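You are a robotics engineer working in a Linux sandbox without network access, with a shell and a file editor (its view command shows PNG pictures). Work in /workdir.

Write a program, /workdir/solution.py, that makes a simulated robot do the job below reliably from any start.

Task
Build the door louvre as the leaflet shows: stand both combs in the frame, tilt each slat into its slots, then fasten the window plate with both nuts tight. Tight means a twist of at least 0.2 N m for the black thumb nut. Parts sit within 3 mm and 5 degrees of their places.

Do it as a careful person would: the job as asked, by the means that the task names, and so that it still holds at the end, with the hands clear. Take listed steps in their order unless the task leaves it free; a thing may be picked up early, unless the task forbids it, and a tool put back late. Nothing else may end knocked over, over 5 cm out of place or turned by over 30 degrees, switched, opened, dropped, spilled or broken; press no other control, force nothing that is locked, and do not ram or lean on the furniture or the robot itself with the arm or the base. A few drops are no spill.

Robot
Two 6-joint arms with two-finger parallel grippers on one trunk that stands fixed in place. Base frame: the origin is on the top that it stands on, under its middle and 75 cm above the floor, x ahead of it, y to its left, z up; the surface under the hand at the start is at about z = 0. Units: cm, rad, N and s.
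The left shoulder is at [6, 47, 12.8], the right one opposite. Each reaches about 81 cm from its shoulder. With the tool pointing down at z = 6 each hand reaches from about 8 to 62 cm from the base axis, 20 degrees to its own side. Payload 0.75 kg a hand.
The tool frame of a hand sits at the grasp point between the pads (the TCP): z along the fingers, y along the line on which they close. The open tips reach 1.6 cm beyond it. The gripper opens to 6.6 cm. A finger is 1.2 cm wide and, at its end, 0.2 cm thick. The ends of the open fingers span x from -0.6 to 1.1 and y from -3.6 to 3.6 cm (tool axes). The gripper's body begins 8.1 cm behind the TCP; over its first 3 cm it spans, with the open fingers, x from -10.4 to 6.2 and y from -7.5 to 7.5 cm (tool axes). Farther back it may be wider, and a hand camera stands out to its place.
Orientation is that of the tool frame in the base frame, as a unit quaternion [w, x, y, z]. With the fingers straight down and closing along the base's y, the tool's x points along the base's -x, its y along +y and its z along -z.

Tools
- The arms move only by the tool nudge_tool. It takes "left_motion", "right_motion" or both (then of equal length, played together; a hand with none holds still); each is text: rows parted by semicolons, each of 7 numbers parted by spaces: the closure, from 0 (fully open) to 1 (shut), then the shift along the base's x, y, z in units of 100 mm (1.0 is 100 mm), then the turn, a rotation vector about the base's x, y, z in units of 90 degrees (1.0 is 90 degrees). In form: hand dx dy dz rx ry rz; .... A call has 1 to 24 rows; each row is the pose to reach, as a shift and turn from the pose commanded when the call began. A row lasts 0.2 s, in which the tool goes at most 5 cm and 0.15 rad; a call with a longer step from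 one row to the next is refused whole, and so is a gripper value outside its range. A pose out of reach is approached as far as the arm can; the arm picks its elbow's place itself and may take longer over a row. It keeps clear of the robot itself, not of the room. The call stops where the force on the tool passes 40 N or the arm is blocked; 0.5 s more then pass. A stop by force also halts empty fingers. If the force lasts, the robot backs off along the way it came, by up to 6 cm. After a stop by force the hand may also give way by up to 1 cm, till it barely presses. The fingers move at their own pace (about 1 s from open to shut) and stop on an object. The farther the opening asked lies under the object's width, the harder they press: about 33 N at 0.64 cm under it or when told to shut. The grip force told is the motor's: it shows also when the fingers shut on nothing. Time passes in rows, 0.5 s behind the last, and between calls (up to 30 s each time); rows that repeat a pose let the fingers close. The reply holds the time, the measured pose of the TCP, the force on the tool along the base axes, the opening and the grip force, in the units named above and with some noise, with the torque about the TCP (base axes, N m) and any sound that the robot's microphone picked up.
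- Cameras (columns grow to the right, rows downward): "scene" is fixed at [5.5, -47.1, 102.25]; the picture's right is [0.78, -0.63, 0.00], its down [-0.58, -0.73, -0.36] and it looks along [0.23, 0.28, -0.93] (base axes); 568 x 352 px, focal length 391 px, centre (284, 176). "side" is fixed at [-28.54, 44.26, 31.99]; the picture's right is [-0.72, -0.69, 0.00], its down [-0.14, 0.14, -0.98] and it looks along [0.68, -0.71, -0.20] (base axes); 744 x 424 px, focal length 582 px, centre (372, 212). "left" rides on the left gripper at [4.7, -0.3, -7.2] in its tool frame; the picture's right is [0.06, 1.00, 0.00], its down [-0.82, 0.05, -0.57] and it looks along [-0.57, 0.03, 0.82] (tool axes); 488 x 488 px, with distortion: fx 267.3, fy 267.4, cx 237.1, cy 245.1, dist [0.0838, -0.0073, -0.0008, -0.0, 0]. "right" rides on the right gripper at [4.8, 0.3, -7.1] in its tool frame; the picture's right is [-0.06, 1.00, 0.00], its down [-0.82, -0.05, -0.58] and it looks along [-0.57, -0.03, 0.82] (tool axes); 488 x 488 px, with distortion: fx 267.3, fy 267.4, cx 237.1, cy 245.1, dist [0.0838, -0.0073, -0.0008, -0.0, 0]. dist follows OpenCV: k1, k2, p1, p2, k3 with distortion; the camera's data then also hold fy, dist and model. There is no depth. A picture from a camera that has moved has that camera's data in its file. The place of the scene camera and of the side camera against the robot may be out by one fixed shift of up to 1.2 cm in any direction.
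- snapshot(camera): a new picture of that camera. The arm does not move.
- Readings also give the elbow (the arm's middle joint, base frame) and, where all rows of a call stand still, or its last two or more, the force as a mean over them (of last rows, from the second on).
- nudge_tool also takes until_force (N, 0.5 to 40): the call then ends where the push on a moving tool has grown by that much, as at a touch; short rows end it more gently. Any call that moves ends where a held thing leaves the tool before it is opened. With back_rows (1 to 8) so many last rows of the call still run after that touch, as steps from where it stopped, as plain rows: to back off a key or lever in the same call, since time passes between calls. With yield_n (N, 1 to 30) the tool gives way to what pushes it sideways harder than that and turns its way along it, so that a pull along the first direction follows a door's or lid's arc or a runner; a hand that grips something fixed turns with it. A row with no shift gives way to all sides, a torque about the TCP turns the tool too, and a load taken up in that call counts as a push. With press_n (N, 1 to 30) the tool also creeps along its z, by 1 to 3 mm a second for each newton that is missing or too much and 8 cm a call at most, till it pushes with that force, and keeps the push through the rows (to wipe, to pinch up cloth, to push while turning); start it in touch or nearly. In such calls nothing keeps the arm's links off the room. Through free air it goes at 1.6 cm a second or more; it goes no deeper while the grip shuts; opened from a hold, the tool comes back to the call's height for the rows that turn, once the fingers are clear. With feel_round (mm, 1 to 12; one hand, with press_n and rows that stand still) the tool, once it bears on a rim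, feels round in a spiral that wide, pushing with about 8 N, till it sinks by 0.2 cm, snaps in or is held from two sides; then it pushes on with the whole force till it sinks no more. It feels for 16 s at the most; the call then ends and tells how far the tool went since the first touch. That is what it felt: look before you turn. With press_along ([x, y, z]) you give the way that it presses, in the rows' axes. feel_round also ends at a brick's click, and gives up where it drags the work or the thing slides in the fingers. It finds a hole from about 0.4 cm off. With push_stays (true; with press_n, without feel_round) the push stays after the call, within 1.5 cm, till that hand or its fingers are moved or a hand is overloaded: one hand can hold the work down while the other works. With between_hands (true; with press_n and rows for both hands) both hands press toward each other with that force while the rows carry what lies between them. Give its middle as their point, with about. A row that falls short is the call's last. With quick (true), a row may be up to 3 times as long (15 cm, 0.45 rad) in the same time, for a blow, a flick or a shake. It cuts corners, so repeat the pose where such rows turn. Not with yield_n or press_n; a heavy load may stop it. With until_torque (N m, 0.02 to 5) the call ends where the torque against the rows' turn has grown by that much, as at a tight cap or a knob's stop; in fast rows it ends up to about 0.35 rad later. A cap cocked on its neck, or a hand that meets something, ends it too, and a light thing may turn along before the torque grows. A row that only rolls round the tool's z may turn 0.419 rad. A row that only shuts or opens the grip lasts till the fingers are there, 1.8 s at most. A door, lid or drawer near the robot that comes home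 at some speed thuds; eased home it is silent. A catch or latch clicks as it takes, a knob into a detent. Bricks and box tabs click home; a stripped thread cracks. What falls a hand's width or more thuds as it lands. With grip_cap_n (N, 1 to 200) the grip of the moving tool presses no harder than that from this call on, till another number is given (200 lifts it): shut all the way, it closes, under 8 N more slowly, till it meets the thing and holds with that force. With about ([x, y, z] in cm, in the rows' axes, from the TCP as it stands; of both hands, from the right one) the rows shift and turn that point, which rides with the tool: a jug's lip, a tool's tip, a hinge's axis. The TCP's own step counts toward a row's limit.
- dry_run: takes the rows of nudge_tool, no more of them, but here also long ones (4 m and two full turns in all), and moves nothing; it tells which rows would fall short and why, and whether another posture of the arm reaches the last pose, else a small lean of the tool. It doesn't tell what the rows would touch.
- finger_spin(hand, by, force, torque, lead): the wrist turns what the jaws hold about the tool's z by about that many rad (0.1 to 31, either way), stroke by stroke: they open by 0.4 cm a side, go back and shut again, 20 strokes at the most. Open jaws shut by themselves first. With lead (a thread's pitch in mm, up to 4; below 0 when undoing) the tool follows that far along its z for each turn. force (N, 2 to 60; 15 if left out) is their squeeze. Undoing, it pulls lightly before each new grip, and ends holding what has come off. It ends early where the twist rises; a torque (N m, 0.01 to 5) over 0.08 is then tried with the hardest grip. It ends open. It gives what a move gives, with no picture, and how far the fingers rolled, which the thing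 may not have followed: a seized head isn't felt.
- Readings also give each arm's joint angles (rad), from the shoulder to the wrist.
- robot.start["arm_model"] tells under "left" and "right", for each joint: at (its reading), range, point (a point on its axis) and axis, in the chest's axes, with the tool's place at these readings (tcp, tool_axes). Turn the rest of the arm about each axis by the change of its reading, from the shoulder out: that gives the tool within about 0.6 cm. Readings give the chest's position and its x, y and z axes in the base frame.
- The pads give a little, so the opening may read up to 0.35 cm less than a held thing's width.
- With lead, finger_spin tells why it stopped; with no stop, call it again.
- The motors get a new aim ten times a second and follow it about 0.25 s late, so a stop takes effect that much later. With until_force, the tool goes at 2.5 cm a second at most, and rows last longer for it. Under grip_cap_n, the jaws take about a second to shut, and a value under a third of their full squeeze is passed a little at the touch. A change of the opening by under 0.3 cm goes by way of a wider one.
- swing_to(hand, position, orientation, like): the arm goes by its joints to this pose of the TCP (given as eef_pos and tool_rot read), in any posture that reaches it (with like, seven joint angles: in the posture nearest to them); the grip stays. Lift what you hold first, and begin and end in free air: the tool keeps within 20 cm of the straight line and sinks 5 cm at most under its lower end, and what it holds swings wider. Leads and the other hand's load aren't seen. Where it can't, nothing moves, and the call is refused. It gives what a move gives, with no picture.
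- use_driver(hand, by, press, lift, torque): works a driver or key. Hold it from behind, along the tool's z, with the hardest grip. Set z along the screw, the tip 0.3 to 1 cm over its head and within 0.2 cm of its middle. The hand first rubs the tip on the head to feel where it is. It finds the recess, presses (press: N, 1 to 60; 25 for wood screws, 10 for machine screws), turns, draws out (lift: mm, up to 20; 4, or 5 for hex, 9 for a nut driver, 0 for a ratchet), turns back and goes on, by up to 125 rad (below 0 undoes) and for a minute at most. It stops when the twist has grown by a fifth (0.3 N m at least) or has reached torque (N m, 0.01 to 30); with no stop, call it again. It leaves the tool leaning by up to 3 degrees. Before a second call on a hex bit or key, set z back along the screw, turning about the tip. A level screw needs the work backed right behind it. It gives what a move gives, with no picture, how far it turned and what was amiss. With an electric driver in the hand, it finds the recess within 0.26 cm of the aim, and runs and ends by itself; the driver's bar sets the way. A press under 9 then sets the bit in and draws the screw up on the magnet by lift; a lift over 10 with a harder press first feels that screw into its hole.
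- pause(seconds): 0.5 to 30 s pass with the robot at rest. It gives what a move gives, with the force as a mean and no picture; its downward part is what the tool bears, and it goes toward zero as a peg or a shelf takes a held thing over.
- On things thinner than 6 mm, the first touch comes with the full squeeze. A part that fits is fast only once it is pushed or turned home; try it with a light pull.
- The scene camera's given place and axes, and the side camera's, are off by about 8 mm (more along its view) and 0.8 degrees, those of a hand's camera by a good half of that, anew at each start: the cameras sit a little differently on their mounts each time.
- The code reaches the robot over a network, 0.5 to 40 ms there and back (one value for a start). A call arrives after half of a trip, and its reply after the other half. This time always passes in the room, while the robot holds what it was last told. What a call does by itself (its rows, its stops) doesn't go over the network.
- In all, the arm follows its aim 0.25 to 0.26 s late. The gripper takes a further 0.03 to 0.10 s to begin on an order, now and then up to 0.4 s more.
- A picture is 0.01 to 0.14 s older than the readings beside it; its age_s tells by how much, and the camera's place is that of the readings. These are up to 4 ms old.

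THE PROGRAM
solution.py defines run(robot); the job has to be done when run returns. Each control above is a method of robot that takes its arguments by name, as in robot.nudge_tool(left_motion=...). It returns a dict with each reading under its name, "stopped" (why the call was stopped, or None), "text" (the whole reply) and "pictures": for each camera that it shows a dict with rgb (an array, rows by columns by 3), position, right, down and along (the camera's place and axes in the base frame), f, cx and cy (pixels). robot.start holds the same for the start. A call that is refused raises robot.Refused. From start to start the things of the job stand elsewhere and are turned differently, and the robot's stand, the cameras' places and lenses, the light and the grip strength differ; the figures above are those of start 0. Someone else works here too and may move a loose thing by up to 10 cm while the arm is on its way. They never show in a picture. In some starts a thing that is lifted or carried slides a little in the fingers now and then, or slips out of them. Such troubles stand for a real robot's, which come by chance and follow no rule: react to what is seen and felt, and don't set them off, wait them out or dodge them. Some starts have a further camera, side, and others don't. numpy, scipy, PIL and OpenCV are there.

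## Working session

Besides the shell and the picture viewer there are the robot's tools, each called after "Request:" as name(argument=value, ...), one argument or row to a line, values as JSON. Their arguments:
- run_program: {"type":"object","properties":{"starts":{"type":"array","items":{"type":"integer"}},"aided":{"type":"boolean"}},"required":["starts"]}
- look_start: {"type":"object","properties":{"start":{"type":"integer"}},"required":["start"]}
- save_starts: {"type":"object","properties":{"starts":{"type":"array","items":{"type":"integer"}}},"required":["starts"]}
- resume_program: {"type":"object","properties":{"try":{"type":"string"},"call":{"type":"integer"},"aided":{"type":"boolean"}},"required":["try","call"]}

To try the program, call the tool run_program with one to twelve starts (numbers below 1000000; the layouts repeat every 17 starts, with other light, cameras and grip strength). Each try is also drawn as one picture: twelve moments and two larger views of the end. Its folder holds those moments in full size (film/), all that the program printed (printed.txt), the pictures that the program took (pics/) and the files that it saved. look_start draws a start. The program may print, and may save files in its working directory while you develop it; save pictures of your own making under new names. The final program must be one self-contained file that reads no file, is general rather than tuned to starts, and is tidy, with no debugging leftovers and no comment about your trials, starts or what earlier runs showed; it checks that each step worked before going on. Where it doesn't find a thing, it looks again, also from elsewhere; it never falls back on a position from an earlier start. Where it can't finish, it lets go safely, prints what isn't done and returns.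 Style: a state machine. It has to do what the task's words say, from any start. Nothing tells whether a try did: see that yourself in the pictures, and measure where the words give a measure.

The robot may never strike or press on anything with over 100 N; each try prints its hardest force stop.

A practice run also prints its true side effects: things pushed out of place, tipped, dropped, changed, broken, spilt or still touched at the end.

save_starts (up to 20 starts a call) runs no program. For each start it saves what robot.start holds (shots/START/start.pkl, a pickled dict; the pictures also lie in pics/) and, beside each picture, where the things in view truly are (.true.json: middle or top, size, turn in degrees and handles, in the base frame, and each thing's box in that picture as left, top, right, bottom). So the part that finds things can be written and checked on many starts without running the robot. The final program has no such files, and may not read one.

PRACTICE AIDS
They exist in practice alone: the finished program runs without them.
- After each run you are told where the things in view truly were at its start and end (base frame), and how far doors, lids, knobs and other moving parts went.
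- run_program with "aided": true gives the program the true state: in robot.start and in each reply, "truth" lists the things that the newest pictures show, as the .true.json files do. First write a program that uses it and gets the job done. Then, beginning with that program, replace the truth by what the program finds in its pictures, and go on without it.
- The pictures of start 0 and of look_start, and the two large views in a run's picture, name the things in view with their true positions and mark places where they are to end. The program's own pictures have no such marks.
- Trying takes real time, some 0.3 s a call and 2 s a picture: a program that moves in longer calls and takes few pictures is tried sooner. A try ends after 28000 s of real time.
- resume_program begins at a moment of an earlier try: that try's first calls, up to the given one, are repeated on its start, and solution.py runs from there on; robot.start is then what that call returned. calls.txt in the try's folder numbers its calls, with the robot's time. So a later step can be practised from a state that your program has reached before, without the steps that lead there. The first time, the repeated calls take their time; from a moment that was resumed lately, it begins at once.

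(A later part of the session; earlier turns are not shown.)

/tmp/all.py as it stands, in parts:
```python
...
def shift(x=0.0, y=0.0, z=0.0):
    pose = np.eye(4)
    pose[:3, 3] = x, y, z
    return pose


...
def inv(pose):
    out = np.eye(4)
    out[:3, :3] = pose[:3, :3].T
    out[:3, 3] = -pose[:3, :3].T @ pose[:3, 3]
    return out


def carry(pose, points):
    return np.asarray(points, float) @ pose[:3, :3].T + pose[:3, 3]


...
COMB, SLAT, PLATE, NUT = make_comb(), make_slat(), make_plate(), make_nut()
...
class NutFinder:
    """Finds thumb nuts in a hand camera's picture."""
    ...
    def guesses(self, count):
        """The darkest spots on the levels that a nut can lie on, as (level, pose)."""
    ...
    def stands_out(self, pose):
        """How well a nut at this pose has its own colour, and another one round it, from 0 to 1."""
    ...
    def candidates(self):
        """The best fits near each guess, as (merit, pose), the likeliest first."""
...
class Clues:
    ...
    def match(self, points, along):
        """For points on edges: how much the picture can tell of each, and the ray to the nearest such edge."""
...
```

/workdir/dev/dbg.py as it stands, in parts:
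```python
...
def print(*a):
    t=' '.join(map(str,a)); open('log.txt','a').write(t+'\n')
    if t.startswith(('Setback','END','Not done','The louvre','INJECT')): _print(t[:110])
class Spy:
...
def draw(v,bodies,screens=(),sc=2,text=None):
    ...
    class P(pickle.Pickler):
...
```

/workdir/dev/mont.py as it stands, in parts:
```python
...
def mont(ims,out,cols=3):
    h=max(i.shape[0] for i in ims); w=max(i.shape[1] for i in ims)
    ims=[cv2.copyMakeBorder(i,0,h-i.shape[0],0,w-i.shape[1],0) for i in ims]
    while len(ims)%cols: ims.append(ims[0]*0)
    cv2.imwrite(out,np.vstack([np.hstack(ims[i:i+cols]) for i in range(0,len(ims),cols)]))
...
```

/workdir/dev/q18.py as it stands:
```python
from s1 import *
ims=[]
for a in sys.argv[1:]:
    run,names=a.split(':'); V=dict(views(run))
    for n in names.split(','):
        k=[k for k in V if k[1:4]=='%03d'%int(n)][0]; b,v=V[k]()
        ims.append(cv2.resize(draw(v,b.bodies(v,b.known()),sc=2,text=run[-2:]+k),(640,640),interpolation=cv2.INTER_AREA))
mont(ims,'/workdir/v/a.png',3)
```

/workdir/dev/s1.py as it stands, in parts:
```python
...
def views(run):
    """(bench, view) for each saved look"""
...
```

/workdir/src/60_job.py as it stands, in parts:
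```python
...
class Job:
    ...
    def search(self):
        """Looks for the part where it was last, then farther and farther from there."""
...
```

View /workdir/v/a.png

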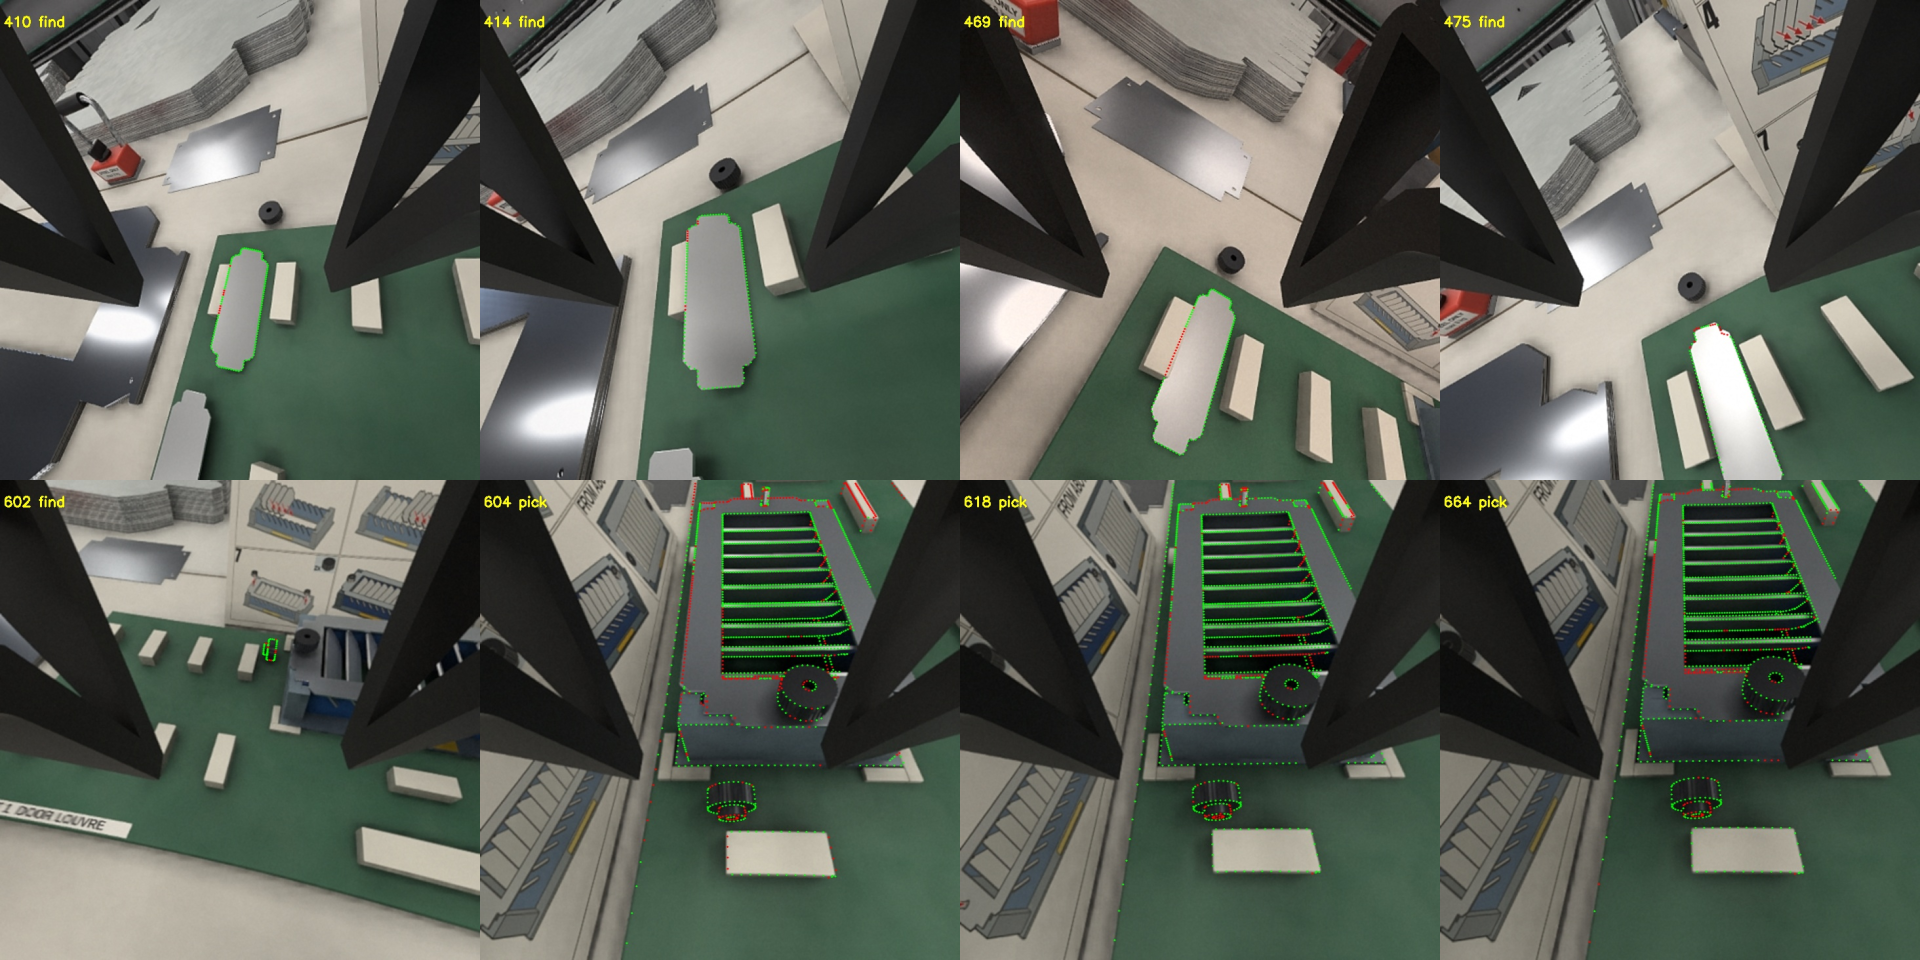

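```bash
cd /workdir/runs/028_start84; grep -n "INJ\|Setb" log.txt | cut -c1-120 | tail -30
```

```text
31:INJECT comb right pick at [ 16.5 -20.6  11.3] w 0.0
34:Setback in relay: a move was stopped
116:INJECT comb right pick at [ 29.4 -17.8  13.4] w 0.0
119:Setback in relay: a move was stopped
215:INJECT slat right pick at [25.2 -5.6 11.9] w 0.0
218:Setback in relay: a move was stopped
234:INJECT shove
235:Setback in pick: no hand can take the part as it lies
314:INJECT slat right pick at [ 25.2 -22.    6.7] w 0.0
317:Setback in relay: a move was stopped
340:Setback in pick: the fingers did not close on the part
362:Setback in pick: the fingers did not close on the part
376:Setback in pick: no hand can take the part as it lies
393:Setback in pick: no hand can take the part as it lies
417:Setback in pick: no hand can take the part as it lies
442:Setback in pick: no hand can take the part as it lies
530:INJECT slat right pick at [24.9 -8.5  7.7] w 0.0
533:Setback in relay: a move was stopped
596:Setback in slot: the slat caught on the combs
686:Setback in pick: the part is not where it was
752:Setback in pick: no hand can take the part as it lies
770:Setback in pick: no hand can take the part as it lies
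840:Setback in pick: the part is not where it was
861:Setback in pick: no hand can take the part as it lies
933:Setback in pick: the fingers did not close on the part
1062:Setback in pick: no hand can take the part as it lies
1089:Setback in pick: no hand can take the part as it lies
1116:Setback in pick: no hand can take the part as it lies
1143:Setback in pick: no hand can take the part as it lies
```

```bash
cd /workdir/dev; cat > q24.py <<'E'
import glob,re,sys
for f in sorted(glob.glob('/workdir/runs/%s_start*/log.txt'%sys.argv[1])):
    cur=None; n=0
    for l in open(f):
        m=re.match(r'== (\w+) call (\d+)',l)
        if m: n=int(m[2])
        if l.startswith('INJECT') and 'shove' not in l:
            if cur: print(cur+' ...')
            cur='%s %4d %-6s'%(f[-10:-8],n,l.split()[1]); first=True; skip=True
        elif cur and 'TRUE' in l and first and re.search(r't\d+$',l.strip()): cur+=' '+l.strip()[l.strip().rindex('['):]; first=False
        elif cur and l.startswith('INJECT shove'): cur+=' FORCED'
        elif cur and 'grasp' in l: cur+=' g(%s%s %s)'%(l.split()[1][0],l.split()[2],re.search(r'p\d+ r\d+',l)[0])
        elif cur and l.startswith('Setback'):
            if skip: skip=False
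            else: cur+=' <'+{'the fingers did not':'miss','no hand can take':'shove','the part is not wher':'gone','a move was stopped':'STOP'}.get(next((k for k in('the fingers did not','no hand can take','the part is not wher','a move was stopped') if k in l),None),l.strip()[11:50])+'>'
        elif cur and l.startswith('== done'): print(cur); cur=None
    if cur: print(cur+' FAILED')
E
python3 q24.py 028 | cut -c1-330
```

```text
78   18 comb   [24.2, -24.0, 2.9] y-87.0 t0 g(r4.4 p0 r0) <miss> <miss>
78  139 comb   [36.7, -23.8, 1.8] y-65.0 t180 FORCED <shove> <shove> FAILED
79   18 comb   [11.0, -15.6, 1.1] y-35.0 t5 g(r4.4 p5 r0)
79   67 comb   [36.2, -59.0, 2.9] y0.0 t0 g(r4.4 p0 r0)
79  145 slat   [18.6, -9.7, 0.8] y125.0 t171 g(l3.6 p7 r6) <STOP> g(l3.6 p6 r5)
79  199 slat   [26.9, -5.2, 2.4] y-70.0 t38 g(l3.6 p0 r34)
79  239 slat   [21.6, -7.8, 1.3] y141.0 t163 g(l3.6 p10 r11) <gauge: the part does not show in the fi>
79  281 slat   [27.4, -3.3, 1.3] y93.0 t180 g(l3.6 p0 r0)
79  321 slat   [43.4, 5.7, 2.8] y-90.0 t0 g(l3.6 p0 r0)
79  360 slat   [27.3, 3.9, 2.2] y-108.0 t31 g(l3.6 p0 r26) <miss> g(l3.6 p0 r21) <miss> g(l3.6 p0 r0)
79  469 window [36.2, -47.5, 2.8] y0.0 t0 g(r2.2 p0 r0)
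79  579 thumb  <check: the part is not in its seat> [39.2, -35.5, 7.0] y-90.0 t0 FORCED <shove> <search: the thumb nut is nowhere to be > <shove> <search: the thumb nut is nowhere to be > <search: the thumb nut is nowhere to be > FAILED
80   18 comb   [21.0, -29.4, 1.1] y-93.0 t20 <shove> g(r4.4 p1 r13) <stand: the comb caught on the frame>
80  116 slat   [19.7, -7.3, 1.0] y-93.0 t9 g(r3.6 p9 r0)
80  192 slat   [15.0, -11.2, 0.1] y-76.0 t0 g(r3.6 p0 r0)
80  240 slat   [37.8, -9.3, 1.3] y105.0 t180 g(r3.6 p0 r0)
80  310 slat   [29.8, 7.1, 2.8] y-90.0 t0 g(r3.6 p0 r31)
80  358 slat   [24.1, -2.7, 2.0] y-37.0 t15 g(l3.6 p8 r12)
80  401 slat   [42.5, 4.9, 2.1] y-90.0 t28 g(r3.6 p0 r28) <miss> g(r3.6 p0 r26) <miss> <shove> g(r3.6 p0 r27) <miss> g(r3.6 p0 r28) <miss> <shove> <shove> <shove> <shove> FAILED
81   18 comb   [18.4, -24.9, 0.2] y-87.0 t180 g(r4.4 p0 r0) <relay: the part does not show in the fi> g(r4.4 p0 r0)
81   90 comb   [36.2, -59.2, 2.9] y0.0 t0 g(r4.4 p0 r0)
81  243 slat   [24.8, -2.8, 1.3] y-103.0 t0 g(l3.6 p0 r0)
81  283 slat   [24.9, -13.4, 1.3] y0.0 t0 g(l3.6 p0 r0) <STOP> g(l3.6 p0 r0) <STOP> g(r3.6 p0 r0)
81  358 slat   [30.0, 5.6, 2.8] y-91.0 t0 FORCED <shove> <shove> g(l3.6 p0 r0)
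81  478 window [36.8, -46.8, 2.8] y4.0 t0 g(r2.2 p0 r0)
81  518 thumb  [19.5, -9.5, 0.8] y57.0 t0 g(r2.58 p0 r0)
81  593 thumb  [45.8, -8.8, 2.5] y-177.0 t90 <gone> <gone> <search: the thumb nut is nowhere to be > <gone> <gone> <search: the thumb nut is nowhere to be > <gone> FAILED
82   50 comb   [36.1, -59.0, 2.9] y0.0 t0 g(r4.4 p0 r0)
82   99 slat   [29.8, 5.9, 2.8] y-90.0 t0 g(l3.6 p0 r0) <STOP> g(r3.6 p0 r0)
82  242 slat   [30.1, -0.2, 2.8] y-87.0 t0 g(l3.6 p0 r0)
82  280 slat   [18.7, -16.3, 0.1] y-14.0 t0 g(r3.6 p0 r0)
82  347 slat   [35.0, 3.7, 1.3] y-78.0 t0 g(l3.6 p0 r0)
82  408 window [40.5, -40.9, 4.8] y32.0 t18 g(r2.2 p5 r17) <lay: the plate did not go over the stud>
83   18 comb   [15.9, -21.0, 1.4] y-60.0 t7 g(r4.4 p5 r2)
83   69 comb   [36.1, -58.8, 2.9] y1.0 t0 g(r4.4 p0 r0)
83  181 slat   [18.3, -5.8, 0.8] y-51.0 t172 g(l3.6 p6 r4)
83  243 slat   [14.3, -12.4, 0.1] y20.0 t180 g(r3.6 p0 r0)
83  336 slat   [43.2, 11.6, 2.8] y-88.0 t0 g(l3.6 p0 r0)
83  417 thumb  [20.3, -14.4, 0.8] y146.0 t0 g(r2.58 p0 r0) <STOP> g(r2.58 p0 r0)
84   18 comb   [14.8, -21.8, 0.9] y-72.0 t19 g(l4.4 p0 r20)
84   62 comb   [30.4, -18.5, 2.6] y9.0 t170 g(r4.4 p3 r8)
84  114 slat   [25.4, -5.3, 2.4] y-58.0 t39 FORCED <shove> g(l3.6 p0 r26)
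84  162 slat   [27.7, -24.4, 2.1] y180.0 t154 g(r3.6 p0 r20) <miss> g(r3.6 p0 r21) <miss> <shove> <shove> <shove> <shove> g(l3.6 p0 r0)
84  266 slat   [29.2, -7.1, 2.8] y-73.0 t0 g(r3.6 p0 r0) <slot: the slat caught on the combs>
85   49 comb   [33.5, -36.0, 5.2] y12.0 t19 g(r4.4 p19 r5)
85   98 slat   [17.4, -1.2, 0.8] y74.0 t173 g(l3.6 p7 r3)
85  168 slat   [29.0, -6.4, 2.8] y-89.0 t0 g(l3.6 p0 r2) <slot: the slat caught on the combs>
85  214 slat   [42.7, -0.7, 2.8] y-91.0 t0 g(l3.6 p0 r4)
85  256 slat   [16.3, -10.9, 1.6] y-163.0 t0 g(l3.6 p0 r1)
85  375 slat   [27.4, -13.6, 1.3] y-90.0 t0 g(r3.6 p0 r0)
85  420 window [38.7, -44.5, 4.6] y16.0 t12 g(r2.2 p3 r11)
85  525 thumb  <check: the part is not in its seat> [36.9, -24.7, 7.0] y165.0 t0 <gone> g(r2.58 p0 r0)
```

```bash
cd /workdir/runs/028_start84; sed -n 545,760p log.txt | grep -v " move \| look \|frame  " | cut -c1-190
```

```text
           find    2 10s ['0.83 [29.2 -7.1  2.8] y16 p0 r0'] TRUE louvre slat [29.2, -7.1, 2.8] y-73.0 t0
== pick call 277 t 578 real 958 steps left 10
           find    3 9s ['1.28 [29.2 -7.1  2.8] y16 p0 r0'] TRUE louvre slat [29.2, -7.1, 2.8] y-73.0 t0
 280 595.5 push  r [ 0.15  0.02  0.    0.02 -0.2  -0.3 ] F [ 0.1 -1.   1.7] w 4.85
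           grasp   right 3.6 [29.2 -7.1  2.8] y16 p0 r0 tip [28.26 -7.4   1.8 ] z [ 0.  0. -1.]
 281 596.7 grip  r [-0.25  0.21 -0.04  0.11  0.01  0.45] F [0.8 3.  3.4] w 3.5
== carry_on call 282 t 598 real 985 steps left 10
== relay call 282 t 598 real 985 steps left 10
           meas    0.87 84 [-0.17  0.01  0.05  0.48  0.23  0.35]
           meas    1.00 49 [-0.05 -0.03  0.07 -0.15 -0.03 -0.02]
           meas    1.00 49 [-0.24 -0.01  0.1  -0.46 -0.53  0.31]
           meas    0.87 84 [ 0.07  0.02 -0.05  0.74  0.78  0.03]
 288 607.8 grip  l [-0.08 -0.07 -0.21  0.32  0.03 -0.16] F [-0.2  2.6  0. ] w 3.5
 289 608.7 grip  r [ 0.   -0.01 -0.    0.16  0.01 -0.01] F [0.9 0.3 1.6] w 5.2
== hand_over call 290 t 610 real 1005 steps left 10
           meas    0.97 64 [-0.08 -0.09 -0.12  0.69 -1.74  0.02]
           meas    0.77 85 [ 0.08 -0.   -0.04 -1.07  1.1  -0.03]
           meas    0.79 89 [ 0.1   0.04 -0.26 -2.64  0.04  0.06]
           meas    0.92 61 [ 0.08 -0.09 -0.01  0.26 -0.18  0.06]
 296 619.7 grip  r [ 0.05 -0.05 -0.05  0.    0.   -0.  ] F [0.  0.6 2.5] w 0.1
 297 620.7 grip  l [ 0.13  0.01  0.01 -0.11  0.23  0.25] F [-0.9  1.8  1.2] w 5.2
== gauge call 298 t 622 real 1024 steps left 10
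           meas    0.82 68 [ 0.05 -0.05  0.07 -0.25 -0.21 -0.07]
== slot call 299 t 622 real 1026 steps left 10
           meas    0.93 80 [-0.   -0.    0.01  0.05  0.16 -0.  ]
 303 630.1 push  r [ 0.02  0.35  0.73  0.93 -0.91  0.45] F [2.7 7.5 4. ] w 0.1
 304 631.8 push  r [ 0.04 -0.11  0.21  0.66 -0.16 -0.  ] F [-2.  -5.5  0.7] w 0.1
Setback in slot: the slat caught on the combs
== recover call 304 t 632 real 1041 steps left 10
== carry_on call 304 t 632 real 1041 steps left 10
== show call 304 t 632 real 1041 steps left 10
== gauge call 305 t 636 real 1047 steps left 10
           meas    1.00 84 [-0.03  0.06  0.    0.23  0.25  0.72]
== slot call 306 t 636 real 1048 steps left 10
           meas    0.90 77 [ 0.   -0.    0.01  0.07  0.19 -0.  ]
 310 643.4 push  r [-0.   -0.13 -0.06 -0.29 -0.16 -0.27] F [1.5 4.1 0.7] w 0.1
== slide_home call 310 t 643 real 1062 steps left 10
 311 644.8 push  r [-0.06  0.01 -0.08 -0.06  0.03 -0.35] F [3.3 4.1 0.5] w 0.1
 312 646.0 grip  r [ 0.   -0.06 -0.01  0.12  0.1   0.22] F [ 2.   2.9 -1.5] w 0.8
 313 647.5 push  r [-0.03 -0.11  0.04  0.28 -0.19  0.26] F [-3.2 -4.   0.3] w 0.8
== check call 313 t 648 real 1071 steps left 10
           meas    0.98 99 [ 0.01 -0.02 -0.02  0.72  0.35 -0.38]
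           meas    0.95 98 [ 0.02 -0.89  0.04 -1.54  0.16 -0.15]
           meas    0.33 31 [ 0.01  0.18  0.   -0.08 -0.16  0.02]
           meas    0.57 52 [ 0.01  0.56 -0.   -0.   -0.11 -0.37]
   TRUTH louvre slat [-0.   -0.02 -0.06] -90.0 50   seen [ 0.01  0.   -0.02  0.73  0.51  0.02]
== done call 315 t 650 real 1075 steps left 10
== choose call 315 t 650 real 1075 steps left 9
== pick call 315 t 650 real 1075 steps left 9
           meas    1.00 98 [0.01 0.02 0.   0.   0.03 0.01]
 319 658.6 push  l [ 0.09  0.12 -0.24  0.19  0.23 -0.07] F [-1.2  2.3  1.1] w 4.9
           grasp   left 3.6 [43.6 -0.3  2.8] y179 p0 r0 tip [40.82 -0.28  1.83] z [ 0.21 -0.   -0.98]
 320 659.7 grip  l [-0.02  0.01 -0.07 -0.15 -0.11  0.2 ] F [-0.8  0.9  3.5] w 3.5
== carry_on call 321 t 661 real 1089 steps left 9
== hand_over call 321 t 661 real 1089 steps left 9
           meas    0.83 55 [ 0.03 -0.05  0.03 -0.44 -0.29 -1.6 ]
           meas    0.92 99 [-0.03 -0.01 -0.06  2.5  -0.48 -0.04]
           meas    0.91 98 [-0.02 -0.03 -0.02  2.12 -0.82  0.3 ]
           meas    0.81 54 [ 0.   -0.04  0.05 -0.02 -0.08 -1.27]
 327 671.7 grip  r [ 0.01  0.04 -0.13 -0.02  0.    0.11] F [-0.3  1.2  0.4] w 0.1
 328 672.6 grip  l [ 0.03 -0.   -0.06  0.16  0.06  0.24] F [ 0.5 -0.4  2. ] w 5.2
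== gauge call 329 t 674 real 1108 steps left 9
           meas    0.95 80 [ 0.04  0.   -0.01  0.02  0.16 -0.01]
== slot call 330 t 674 real 1110 steps left 9
           meas    0.83 75 [-0.    0.    0.02 -0.03 -0.12  0.  ]
 334 681.5 push  r [ 0.06  0.01 -0.02  0.13 -0.07  0.04] F [ 2.   4.7 -0.5] w 0.1
== slide_home call 334 t 682 real 1123 steps left 9
 335 682.8 push  r [-0.05  0.04  0.05  0.25 -0.1   0.01] F [ 3.1  3.1 -0.3] w 0.1
 336 683.8 grip  r [ 0.06 -0.07  0.02  0.01  0.07 -0.14] F [ 1.4  1.4 -1.2] w 0.8
 337 685.3 push  r [-0.06  0.01  0.27  0.52  0.1   0.32] F [-2.9 -3.7 -1.3] w 0.8
== check call 337 t 685 real 1130 steps left 9
           meas    0.97 98 [ 0.   -0.   -0.02  0.98  0.2  -0.3 ]
           meas    0.95 98 [-0.01 -0.87  0.03 -1.5   0.32 -0.37]
           meas    0.33 32 [ 0.01  0.21  0.    0.06 -0.14 -0.62]
           meas    0.54 51 [ 0.02  0.55 -0.    0.08 -0.07 -0.23]
   TRUTH louvre slat [-0.    0.03 -0.06] -90.0 130   seen [ 0.    0.01 -0.02  0.98  0.35 -0.03]
== done call 339 t 687 real 1133 steps left 9
== choose call 339 t 687 real 1133 steps left 8
== pick call 339 t 687 real 1133 steps left 8
           meas    0.00 0 [0. 0. 0. 0. 0. 0.]
           find    1 2s ['0.16 [29.3  5.6  3.7] y0 p1 r6'] TRUE louvre slat [29.8, 6.1, 2.8] y-88.0 t0
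           meas    0.00 0 [0. 0. 0. 0. 0. 0.]
Setback in pick: the part is not where it was
== recover call 341 t 690 real 1139 steps left 8
== search call 341 t 690 real 1139 steps left 8
           find    1 3s [] TRUE 
           find    1 2s [] TRUE 
           find    1 1s [] TRUE 
           find    1 5s ['0.13 [50.5 -9.1  5.3] y65 p11 r42'] TRUE louvre slat [42.4, -16.3, 4.4] y-90.0 t130
           find    2 4s ['0.18 [ 50.6 -15.7   2.8] y90 p1 r86'] TRUE louvre slat [42.4, -16.3, 4.4] y-90.0 t130
           meas    0.61 107 [-0.09  0.24 -0.3  -1.81 -2.73 -0.65]
           find    3 8s ['0.19 [ 48.8 -20.5   5.3] y70 p17 r41'] TRUE louvre slat [42.4, -20.6, 4.4] y-90.0 t50
           meas    0.25 13 [-0.02 -0.08 -0.08 -0.73  0.29 -0.18]
           find    4 10s ['0.17 [ 50.2 -12.7   3.6] y76 p20 r38'] TRUE louvre slat [42.4, -16.3, 4.4] y-90.0 t130
           meas    0.50 88 [ 0.07 -0.11 -0.14  0.43  1.35 -0.64]
           find    1 6s ['0.14 [34.1 32.9  2.6] y92 p7 r77'] TRUE louvre slat [29.8, 12.1, 2.8] y-90.0 t0
           find    2 10s ['0.20 [32.6 29.7  1.6] y93 p9 r47'] TRUE louvre slat [29.8, 12.1, 2.8] y-90.0 t0
           meas    0.03 4 [ 0.01  0.1  -0.12  0.36 -1.47 -1.23]
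           find    3 11s ['0.33 [46.  36.4  1. ] y91 p2 r52'] TRUE louvre slat [43.6, 12.1, 2.8] y-90.0 t0
           meas    0.06 7 [ 0.02 -0.05  0.04 -0.15  0.52  0.24]
           find    4 15s ['0.23 [36.4 45.9  1.8] y89 p1 r77'] TRUE louvre slat [29.8, 12.1, 2.8] y-90.0 t0
           meas    0.40 50 [-0.05  0.32 -0.4   1.74 -1.04 -1.26]
           find    1 2s [] TRUE 
           find    1 9s ['0.49 [ 28.3 -23.6   1.3] y88 p0 r0'] TRUE louvre slat [28.2, -23.7, 1.3] y179.0 t180
           find    2 6s ['0.81 [ 28.3 -23.7   1.3] y88 p0 r0'] TRUE louvre slat [28.2, -23.7, 1.3] y179.0 t180
== pick call 369 t 773 real 1321 steps left 8
Setback in pick: no hand can take the part as it lies
== shove call 369 t 773 real 1321 steps left 8
 371 781.2 grip  r [-0.09  0.01 -0.02  0.13  0.23  0.23] F [ 1.9  1.3 -1.4] w 0.0
  SAYS 372 nudge_tool stopped in row 11 (right hand): the force on the tool changed by as much as was asked; the commanded pose now lies on the row's line, as far along as the tool got | sto
 372 785.0 push  r [ 1.06 -4.14  0.17 -0.36  0.19 -0.17] F [-0.3  0.   4.4] w 0.0
 373 786.3 push  r [ 0.42  0.29  0.31  0.51 -0.97 -0.09] F [ 0.1 -0.9 -2.6] w 0.0
== search call 373 t 786 real 1332 steps left 8
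```

```bash
cd /workdir/runs/028_start84; sed -n 314,500p log.txt | grep "== [spr]\|find\|grasp\|Setb\|INJ\|TRUTH\|SAYS\|push" | cut -c1-170; sed -n 676,684p log.txt; cd /workdir/dev; python3 q18.py 028_start84:170,239,341
```

```text
INJECT slat right pick at [ 25.2 -22.    6.7] w 0.0
Setback in relay: a move was stopped
== recover call 165 t 313 real 525 steps left 11
 167 314.9 push  l [-0.26 -0.12  0.34 -1.16 -0.6  -0.51] F [ 0.2  0.3 -1.5] w 5.4
 169 317.2 push  r [ 0.15  0.07  0.2   0.31 -0.47 -0.17] F [ 0.   0.4 -2.3] w 0.6
== search call 169 t 317 real 529 steps left 11
           find    1 2s ['0.40 [ 27.5 -24.5   2.3] y90 p2 r20'] TRUE louvre slat [27.7, -24.4, 2.1] y180.0 t154
           find    2 4s ['0.77 [ 27.6 -24.4   2.1] y89 p0 r20'] TRUE louvre slat [27.7, -24.4, 2.1] y180.0 t154
== pick call 175 t 325 real 546 steps left 11
           find    3 7s ['1.10 [ 27.7 -24.4   2. ] y89 p0 r20'] TRUE louvre slat [27.7, -24.4, 2.1] y180.0 t154
 178 340.8 push  r [ 0.61  0.31  0.99  0.97 -0.8  -0.73] F [ 1.8 -2.7 21.3] w 4.75
           grasp   right 3.6 [ 27.7 -24.4   2. ] y89 p0 r20 tip [ 27.48 -21.42   1.5 ] z [-0.35 -0.   -0.94]
Setback in pick: the fingers did not close on the part
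== recover call 179 t 342 real 569 steps left 11
 181 345.8 push  r [-0.1   0.13  0.14  0.2  -0.14  0.03] F [-0.1 -0.7 -2.3] w 0.6
== search call 181 t 346 real 576 steps left 11
           find    1 2s ['0.26 [ 27.5 -24.4   2.5] y90 p3 r21'] TRUE louvre slat [27.7, -24.4, 2.1] y-180.0 t154
           find    2 4s ['0.57 [ 27.7 -24.4   2.1] y89 p0 r21'] TRUE louvre slat [27.7, -24.4, 2.1] y-180.0 t154
== pick call 185 t 353 real 592 steps left 11
           find    3 10s ['0.92 [ 27.7 -24.4   2. ] y89 p0 r21'] TRUE louvre slat [27.7, -24.4, 2.1] y-180.0 t154
  SAYS 188 nudge_tool stopped in row 6 (right hand): the force on the tool passed its limit at 46 N (the readings are from after the stop); the commanded pose is now the 
 188 369.9 push  r [ 0.68 -0.07  1.9   0.76 -1.5  -0.55] F [-0.8  0.2  2.6] w 4.75
           grasp   right 3.6 [ 27.7 -24.4   2. ] y89 p0 r21 tip [ 27.5  -27.41   1.54] z [-0.37  0.01 -0.93]
Setback in pick: the fingers did not close on the part
== recover call 189 t 371 real 619 steps left 11
 191 373.6 push  r [ 0.28  0.25  0.54  0.46 -1.2   0.23] F [-0.4 -0.2 -1.9] w 0.6
== search call 191 t 374 real 621 steps left 11
           find    1 2s ['0.32 [ 27.5 -24.4   2.4] y90 p1 r21'] TRUE louvre slat [27.7, -24.4, 2.1] y180.0 t154
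           find    2 5s ['0.63 [ 27.6 -24.4   2.1] y89 p0 r21'] TRUE louvre slat [27.7, -24.4, 2.1] y180.0 t154
== pick call 196 t 381 real 638 steps left 11
Setback in pick: no hand can take the part as it lies
== shove call 196 t 381 real 638 steps left 11
 199 394.5 push  r [-0.14 -0.11 -0.07 -0.36  0.09  0.07] F [-1.7 -2.1  0. ] w 0.0
 200 395.9 push  r [-0.12 -0.07  0.03  0.06 -0.04  0.03] F [ 0.1 -0.3 -2.4] w 0.0
== search call 200 t 396 real 650 steps left 11
           find    1 1s ['0.31 [ 28.2 -23.7   1.3] y88 p0 r0'] TRUE louvre slat [28.2, -23.7, 1.3] y179.0 t180
           find    2 4s ['0.79 [ 28.2 -23.7   1.3] y88 p0 r0'] TRUE louvre slat [28.2, -23.7, 1.3] y179.0 t180
== pick call 204 t 401 real 663 steps left 11
Setback in pick: no hand can take the part as it lies
== shove call 204 t 401 real 663 steps left 11
  SAYS 207 nudge_tool stopped in row 11 (right hand): the force on the tool changed by as much as was asked; the commanded pose now lies on the row's line, as far along a
 207 412.0 push  r [ 1.09 -3.39  0.17 -0.41 -0.31  0.17] F [-1.7  2.9  2.8] w 0.0
 208 413.4 push  r [ 0.44 -0.04  0.33  1.13 -0.84  0.38] F [-0.1  0.9 -1.2] w 0.0
== search call 208 t 413 real 676 steps left 11
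           find    1 3s ['0.33 [29.9 -7.2  3.3] y14 p2 r1'] TRUE louvre slat [30.0, -6.9, 2.8] y-77.0 t0
           find    2 6s ['0.34 [29.7  1.6  2.7] y179 p0 r28'] TRUE louvre slat [30.0, 1.8, 2.2] y-90.0 t29
           find    3 5s ['0.60 [30.   1.8  2.2] y179 p0 r27'] TRUE louvre slat [30.0, 1.8, 2.2] y-90.0 t29
== pick call 215 t 427 real 707 steps left 11
Setback in pick: no hand can take the part as it lies
== shove call 215 t 427 real 707 steps left 11
 218 440.6 push  l [ 0.17 -0.08 -0.32 -0.08 -0.05  0.2 ] F [ 2.3 -5.3 -0.6] w 0.0
 219 442.0 push  l [ 0.14 -0.13 -0.36  0.02 -0.16 -0.04] F [-0.5 -0.5 -2. ] w 0.0
== search call 219 t 442 real 722 steps left 11
           find    1 3s ['0.18 [30.   2.4  1.3] y179 p0 r0'] TRUE louvre slat [30.0, 2.4, 1.3] y-90.0 t0
           find    2 4s ['0.32 [30.   2.4  1.3] y179 p0 r0'] TRUE louvre slat [30.0, 2.4, 1.3] y-90.0 t0
           find    3 4s ['0.45 [30.   2.4  1.3] y179 p0 r0'] TRUE louvre slat [30.0, 2.4, 1.3] y-90.0 t0
           find    4 8s ['0.58 [30.   2.4  1.3] y179 p0 r0'] TRUE louvre slat [30.0, 2.4, 1.3] y-90.0 t0
== pick call 227 t 463 real 767 steps left 11
Setback in pick: no hand can take the part as it lies
== shove call 227 t 463 real 767 steps left 11
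 230 477.4 push  l [ 0.14  0.01  0.16 -0.28 -0.04  0.08] F [ 3.  -4.4  1.9] w 0.0
 231 478.8 push  l [-0.07  0.   -0.16  0.37  0.41  0.2 ] F [ 0.6  0.3 -1.6] w 0.0
== search call 231 t 479 real 784 steps left 11
           find    1 2s ['0.21 [26.1  2.4  1.9] y0 p2 r4'] TRUE louvre slat [26.3, 2.4, 1.3] y-89.0 t0
           find    2 4s ['0.42 [26.3  2.4  1.3] y0 p0 r0'] TRUE louvre slat [26.3, 2.4, 1.3] y-89.0 t0
           find    3 5s ['0.66 [26.3  2.4  1.3] y0 p0 r0'] TRUE louvre slat [26.3, 2.4, 1.3] y-89.0 t0
== pick call 237 t 491 real 812 steps left 11
           find    4 6s ['0.81 [26.3  2.4  1.3] y0 p0 r0'] TRUE louvre slat [26.3, 2.4, 1.3] y-89.0 t0
 240 508.5 push  l [-0.02  0.01  0.22 -0.45 -0.12 -0.59] F [-0.1 -0.1 10.3] w 4.92
           grasp   left 3.6 [26.3  2.4  1.3] y0 p0 r0 tip [23.33  2.41  0.8 ] z [ 0.  0. -1.]
== slot call 250 t 523 real 858 steps left 11
 254 530.1 push  r [-0.02  0.01 -0.09 -0.22  0.06 -0.13] F [ 2.3  5.9 -0.5] w 0.1
== slide_home call 254 t 530 real 870 steps left 11
 255 531.4 push  r [-0.08  0.03 -0.01 -0.23 -0.14 -0.23] F [2.8 4.  0.6] w 0.1
 257 534.2 push  r [-0.1  -0.07  0.18  0.31 -0.15  0.03] F [-2.9 -4.7 -0.2] w 0.8
   TRUTH louvre slat [-0.    0.03 -0.06] -90.0 130   seen [ 0.    0.01 -0.02  0.98  0.35 -0.03]
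== done call 339 t 687 real 1133 steps left 9
== choose call 339 t 687 real 1133 steps left 8
== pick call 339 t 687 real 1133 steps left 8
 340 690.1 move  l [ 0.13  0.12  0.32 -0.21 -0.34 -0.  ] F [-3.4  5.2 -0.6] w 6.6
 340 690.1 move  r [-0.14 -0.03 -0.01  0.33 -0.05  0.05] F [2.3 1.3 0.4] w 6.6
 341       look  l 0.59 284 [-0.01 -0.04  0.04 -0.08  0.    0.03]
           meas    0.00 0 [0. 0. 0. 0. 0. 0.]
           find    1 2s ['0.16 [29.3  5.6  3.7] y0 p1 r6'] TRUE louvre slat [29.8, 6.1, 2.8] y-88.0 t0Traceback (most recent call last):
  File "/workdir/dev/q18.py", line 6, in <module>
    k=[k for k in V if k[1:4]=='%03d'%int(n)][0]; b,v=V[k]()
      ~~~~~~~~~~~~~~~~~~~~~~~~~~~~~~~~~~~~~~~^^^
IndexError: list index out of range
```

View /workdir/v/a.png

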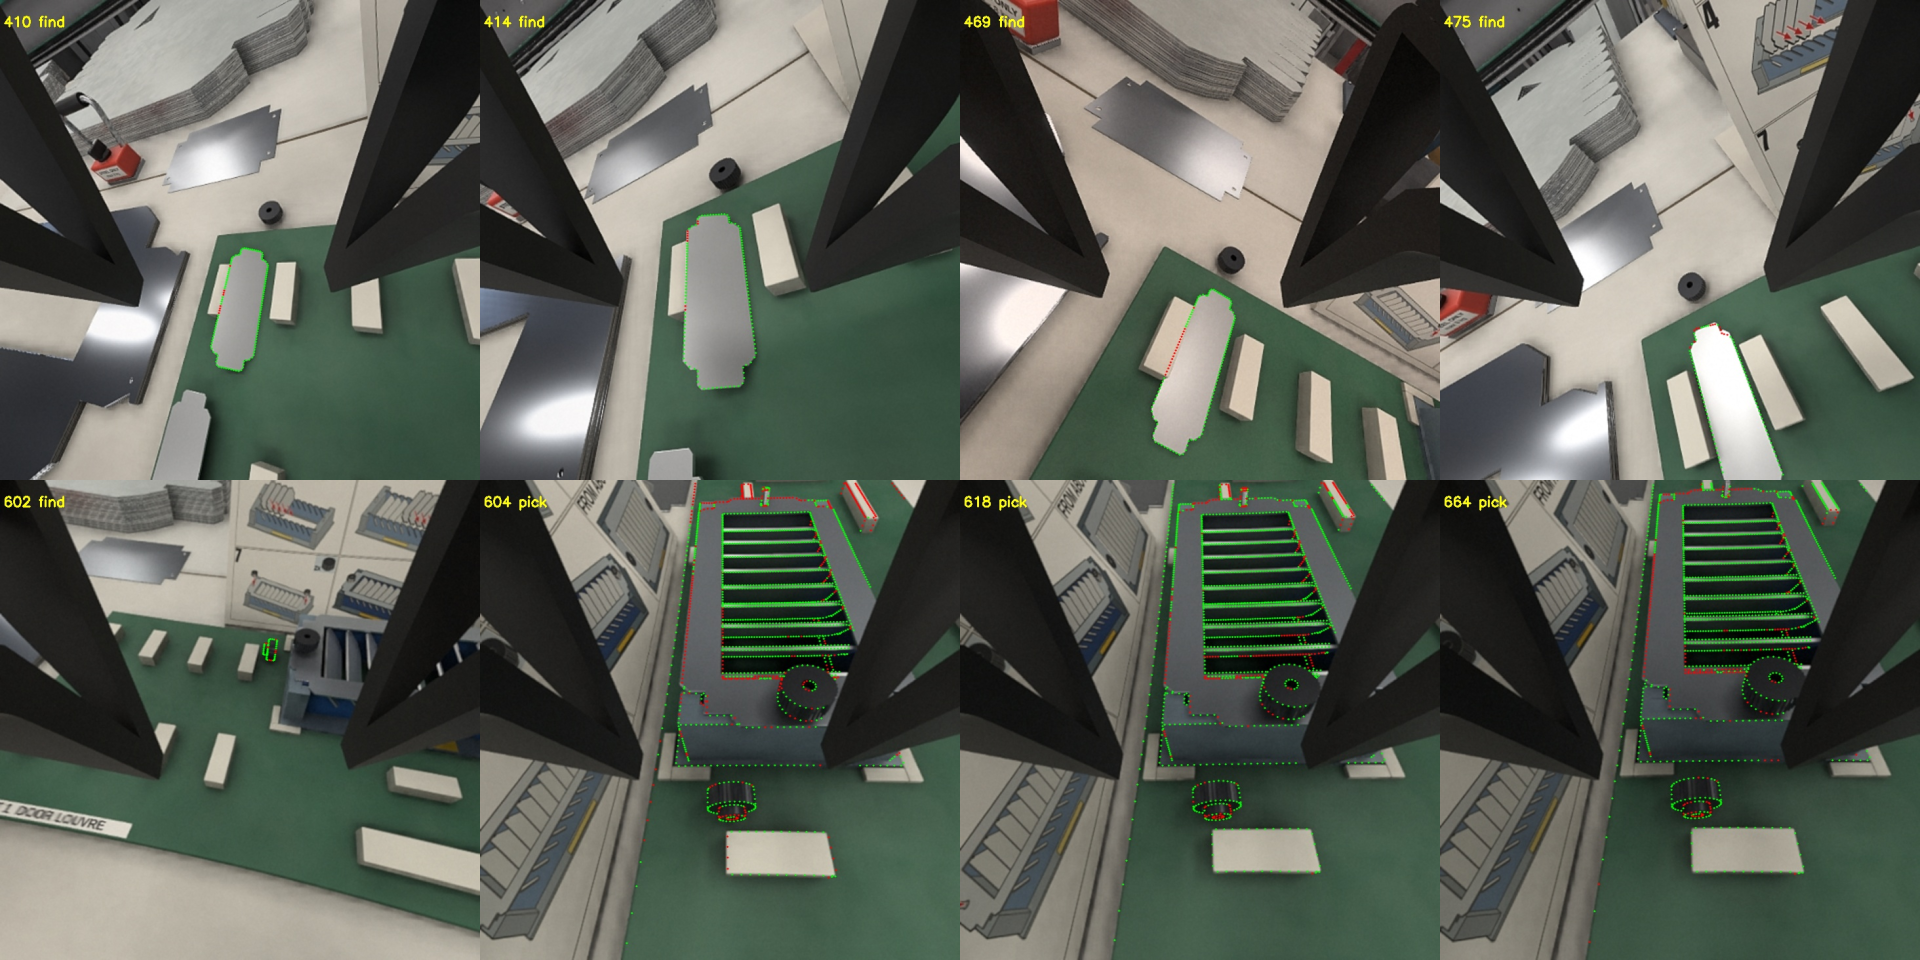

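```bash
cd /workdir/runs; for r in 028_start* 022_start*; do awk -v r=$r '/grasp/{g=$0; n++} /^INJECT/&&!/shove/{inj=1} /SAYS/{s=$0} /Setback.*(stopped|fell short)/{if(!inj){print r, substr(g,18,90); print "      ", substr(s,1,150), $0}; inj=0} END{print r,"grasps",n}' $r/log.txt; done
```

```text
028_start78   right 4.4 [ 36.2 -59.    2.8] y0 p0 r0 tip [ 36.23 -58.99   1.83] z [-0.  0. -1.]
         SAYS 120 nudge_tool stopped in row 21 (right hand): the arm was blocked; the commanded pose is now the measured one | stopped= stopped in row 21 (ri Setback in show: a move was stopped
028_start78 grasps 4
028_start79   left 3.6 [18.7 -9.7  0.8] y35 p7 r6 tip [21.18 -7.92  0.7 ] z [ 0.17 -0.02 -0.98]
         SAYS 164 nudge_tool stopped in row 2 (left hand): the held thing left the tool; the commanded pose is now the measured one | stopped= stopped in row Setback in hand_over: a move was stopped
028_start79 grasps 26
028_start80 grasps 20
028_start81   left 3.6 [ 24.9 -13.4   1.3] y90 p0 r0 tip [ 24.91 -10.48   0.81] z [ 0.   -0.21 -0.98]
         SAYS 300 nudge_tool stopped in row 1 (left hand): the held thing left the tool; the commanded pose is now the measured one | stopped= stopped in row Setback in hand_over: a move was stopped
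028_start81   left 3.6 [ 25.  -12.9   1.3] y90 p0 r0 tip [ 24.99 -10.05   0.81] z [ 0.   -0.21 -0.98]
         SAYS 314 nudge_tool stopped in row 2 (left hand): the held thing left the tool; the commanded pose is now the measured one | stopped= stopped in row Setback in hand_over: a move was stopped
028_start81   left 3.6 [43.6 12.1  2.8] y0 p0 r0 tip [40.63 12.13  1.81] z [ 0. -0. -1.]
         SAYS 421 nudge_tool stopped in row 9 (left hand): the held thing left the tool; the commanded pose is now the measured one | stopped= stopped in row Setback in hand_over: a move was stopped
028_start81 grasps 25
028_start82   left 3.6 [13.6 -2.7  0.1] y172 p0 r0 tip [16.56 -3.1  -0.4 ] z [-0. -0. -1.]
         SAYS 120 nudge_tool heard: thud | stopped in row 17 (left hand): the held thing left the tool; the commanded pose is now the measured one | stopped= Setback in hand_over: a move was stopped
028_start82 grasps 21
028_start83   right 2.58 [ 20.4 -14.4   1. ] y179 p0 r0 tip [ 20.12 -14.4    0.34] z [ 0. -0. -1.]
         SAYS 438 nudge_tool stopped in row 2 (right hand): the held thing left the tool; the commanded pose is now the measured one | stopped= stopped in ro Setback in thread: a move was stopped
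028_start83 grasps 21
028_start84 grasps 14
028_start85 grasps 22
022_start70 
         SAYS 143 nudge_tool stopped in row 2 (left hand): the held thing left the tool; the commanded pose is now the measured one | stopped= stopped in row Setback in hand_over: a move was stopped
022_start70 
         SAYS 300 nudge_tool stopped in row 14 (left hand): the held thing left the tool; the commanded pose is now the measured one | stopped= stopped in ro Setback in hand_over: a move was stopped
022_start70 grasps 
022_start71 grasps 
022_start72 grasps 
022_start73 grasps 
022_start74 grasps 
022_start75 grasps 
022_start76 grasps 
022_start77 
         SAYS 139 nudge_tool stopped in row 4 (left hand): the held thing left the tool; the commanded pose is now the measured one | stopped= stopped in row Setback in pick: a move was stopped
022_start77 grasps 
```

```bash
cd /workdir/dev; cat > q25.py <<'E'
from s1 import *
for a in sys.argv[1:]:
    run,names=a.split(':'); V=dict(views(run))
    for n in names.split(','):
        k=[k for k in V if k[1:4]=='%03d'%int(n)][0]; b,v=V[k](); K=shift(36.2,-24.5)@inv(b.board.pose)
        p=[p for p in b.parts if p.shape is NUT and p.seat is None][0]; F=NutFinder(b,v,p)
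        print(run,k,'guesses',[tuple(np.round(carry(K,P[:3,3]),1).tolist()) for _,P in F.guesses(6)])
        print('    ',['%.2f/%.2f %s t%d'%(m,F.stands_out(P),np.round(carry(K,P[:3,3]),1),np.degrees(np.arccos(P[2,2]))) for m,P in F.candidates()[:4]])
E
python3 q25.py 028_start79:592,610,612,656,658 028_start81:604,606,618,664
```

```text
028_start79 v592r guesses [(54.6, -52.1, 1.0), (39.0, -36.1, 7.1), (44.6, -33.3, 7.1), (45.0, -25.5, 7.1), (40.4, -37.7, 2.2), (40.2, -27.3, 7.1)]
     ['0.33/0.50 [ 45.3 -25.7   7.5] t65', '0.24/0.42 [ 40.2 -27.3   7.5] t65', '0.23/0.66 [ 44.5 -33.6   7.4] t73', '0.21/0.52 [ 44.5 -33.4   7.4] t89']
028_start79 v610r guesses [(51.8, -34.3, 1.0), (50.8, -34.3, 2.2), (45.4, -35.9, 7.1), (49.0, -37.3, 2.2), (36.2, -35.5, 7.1), (50.0, -37.7, 1.0)]
     ['0.19/0.46 [ 36.1 -35.5   7.4] t95', '0.13/0.13 [ 50.8 -34.2   2.6] t137', '0.07/0.29 [ 50.7 -34.1   2.5] t128', '0.07/0.27 [ 51.6 -34.3   1.3] t128']
028_start79 v612r guesses [(50.4, -38.1, 2.2), (51.6, -38.9, 1.0), (45.2, -34.9, 7.1), (37.0, -30.3, 7.1), (37.2, -37.9, 2.2), (37.2, -11.3, 2.2)]
     ['0.30/0.54 [ 45.2 -34.9   7.6] t38', '0.29/0.36 [ 45.1 -34.8   7.7] t141', '0.26/0.48 [ 37.1 -30.2   7.6] t59']
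028_start79 v656r guesses [(43.8, -10.1, 2.2), (41.8, -14.1, 7.1), (45.6, -35.7, 7.1), (48.8, -37.9, 2.2), (51.6, -32.3, 1.0), (50.0, -38.1, 1.0)]
     ['0.18/0.50 [ 45.4 -35.5   7.3] t127']
028_start79 v658r guesses [(50.2, -37.9, 2.2), (51.6, -38.7, 1.0), (45.2, -34.7, 7.1), (48.6, -15.3, 7.1), (37.0, -30.1, 7.1), (37.0, -11.3, 2.2)]
     ['0.37/0.46 [ 48.2 -15.3   7.3] t137', '0.30/0.38 [ 45.1 -34.7   7.8] t142', '0.25/0.43 [ 37.1 -30.    7.6] t59', '0.20/0.56 [ 36.6 -30.1   7.3] t125']
028_start81 v604r guesses [(45.8, -9.1, 2.2), (40.6, -30.9, 7.1), (45.0, -30.9, 7.1), (43.8, -11.9, 7.1), (48.8, -12.5, 2.2), (45.8, -8.3, 3.7)]
     ['0.64/0.93 [45.9 -9.   2.6] t89', '0.60/0.66 [ 45.  -30.2   7.2] t19', '0.58/0.59 [ 45.  -30.    7.1] t26', '0.54/0.67 [ 40.6 -30.2   7.2] t20']
028_start81 v606r guesses [(44.4, -34.3, 7.1), (46.4, -10.7, 7.1), (36.0, -12.3, 2.2), (52.0, -10.1, 3.7), (36.6, -26.5, 7.1), (46.4, -8.7, 2.2)]
     ['0.71/0.78 [51.5 -9.9  4. ] t35', '0.59/0.56 [51.6 -9.9  3.9] t145', '0.54/0.77 [45.9 -9.1  2.4] t91', '0.47/0.70 [45.9 -8.6  2.5] t54']
028_start81 v618r guesses [(45.8, -9.1, 2.2), (45.0, -30.9, 7.1), (40.6, -30.9, 7.1), (48.8, -12.3, 2.2), (43.8, -11.9, 7.1), (45.8, -8.3, 3.7)]
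     ['0.66/0.92 [45.8 -9.   2.5] t89', '0.63/0.81 [ 48.7 -12.3   2.6] t78', '0.59/0.68 [ 45.  -30.3   7.2] t20', '0.58/0.67 [ 45.1 -30.3   7.2] t20']
028_start81 v664r guesses [(45.8, -9.1, 2.2), (45.0, -30.9, 7.1), (41.2, -30.9, 7.1), (46.0, -8.3, 3.7), (43.8, -11.7, 7.1), (42.0, -14.3, 7.1)]
     ['0.71/0.72 [ 45.1 -30.2   7.1] t21', '0.67/0.94 [45.8 -9.   2.6] t89', '0.65/0.69 [ 41.2 -30.2   7.1] t21', '0.62/0.67 [ 41.2 -30.3   7. ] t21']
```

```bash
cd /workdir/dev; head -30 n8.py; ls /workdir/shots | head -30; grep -l "NutFinder" *.py
```

```text
from n3 import *
def stat(v,w):
    r,g,b=np.log(cv2.GaussianBlur(v.rgb,(0,0),1.0)+8).transpose(2,0,1); bright=v.soft[...,1]>np.percentile(v.soft[...,1],75)
    return 'warm %.2f (p90 %.2f) ref %.2f dark %.0f'%(np.median((r-b)[w]),np.percentile((r-b)[w],90),np.median((r-b)[bright]),np.median(v.soft.mean(2)[w])/v.light)
for run,name,b,v,out in cases(['013_start1','013_start13','013_start8','013_start12']):
    for t,c,pc,w in out: print('nut',run,name,stat(v,w))
    if (run[4:],name) in (('start1','v080r'),('start1','v094r'),('start13','v071r'),('start13','v085r')):
        for y in (-5,0,5):
            pc=carry(inv(v.camera)@b.board.pose@PLATE_REST,(6.3,y,-.9)); x,y=v.project(pc).astype(int); print('   block',stat(v,(slice(y-2,y+3),slice(x-2,x+3))))
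for n in range(17):
    S=pickle.load(open('/workdir/shots/%d/start.pkl'%n,'rb'))
    for cam in ('left','right'):
        v=View(S['pictures'][cam])
        for t in json.load(open('/workdir/shots/%d/pics/000_%s.true.json'%(n,cam)))['things']:
            if 'nut' in t['name'] and 'box' in t:
                l,tp,r,bt=t['box']; x,y=(l+r)//2,(tp+bt)//2
                if 10<x<478 and 10<y<478: print(n,cam,stat(v,(slice(y-4,y+5),slice(x-4,x+5))))
0
1
10
11
12
13
14
15
16
2
3
4
5
6
7
8
9
q25.py
```

```bash
cd /workdir/dev; cat > q26.py <<'E'
from s1 import *
ims=[]
for run,n,c in (('028_start79',592,(39.2,-35.5,7.0)),('028_start79',610,(39.8,-33.4,6.4)),('028_start79',656,(39.8,-33.4,6.4))):
    V=dict(views(run)); k=[k for k in V if k[1:4]=='%03d'%int(n)][0]; b,v=V[k](); K=shift(36.2,-24.5)@inv(b.board.pose)
    p=[p for p in b.parts if p.shape is NUT and p.seat is None][0]; F=NutFinder(b,v,p)
    F.guesses=lambda n:[(6.1,shift(*carry(inv(K),c)))]
    C=F.candidates()
    print(k,p.pose is None,['%.2f/%.2f %s t%d'%(m,F.stands_out(P),np.round(carry(K,P[:3,3]),1),np.degrees(np.arccos(P[2,2]))) for m,P in C[:4]])
    ims.append(cv2.resize(draw(v,[(NUT,inv(v.camera)@P) for _,P in C[:1]],sc=2),(640,640),interpolation=cv2.INTER_AREA))
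    ims.append(cv2.resize(np.dstack([F.dark[::-1,::-1]*np.uint8(255)]*3),(640,640)))
mont(ims[::2]+ims[1::2],'/workdir/v/a.png',3)
E
python3 q26.py
```

```text
v592r True ['0.61/0.84 [ 39.1 -35.5   7.4] t12', '0.59/0.83 [ 39.2 -35.5   7.1] t0']
v610r True ['0.84/0.92 [ 39.9 -33.3   6.6] t48', '0.52/0.80 [ 39.6 -33.2   7.1] t0']
v656r True ['0.72/0.86 [ 39.7 -33.1   7.2] t48', '0.48/0.86 [ 39.5 -33.1   7.6] t60']
```

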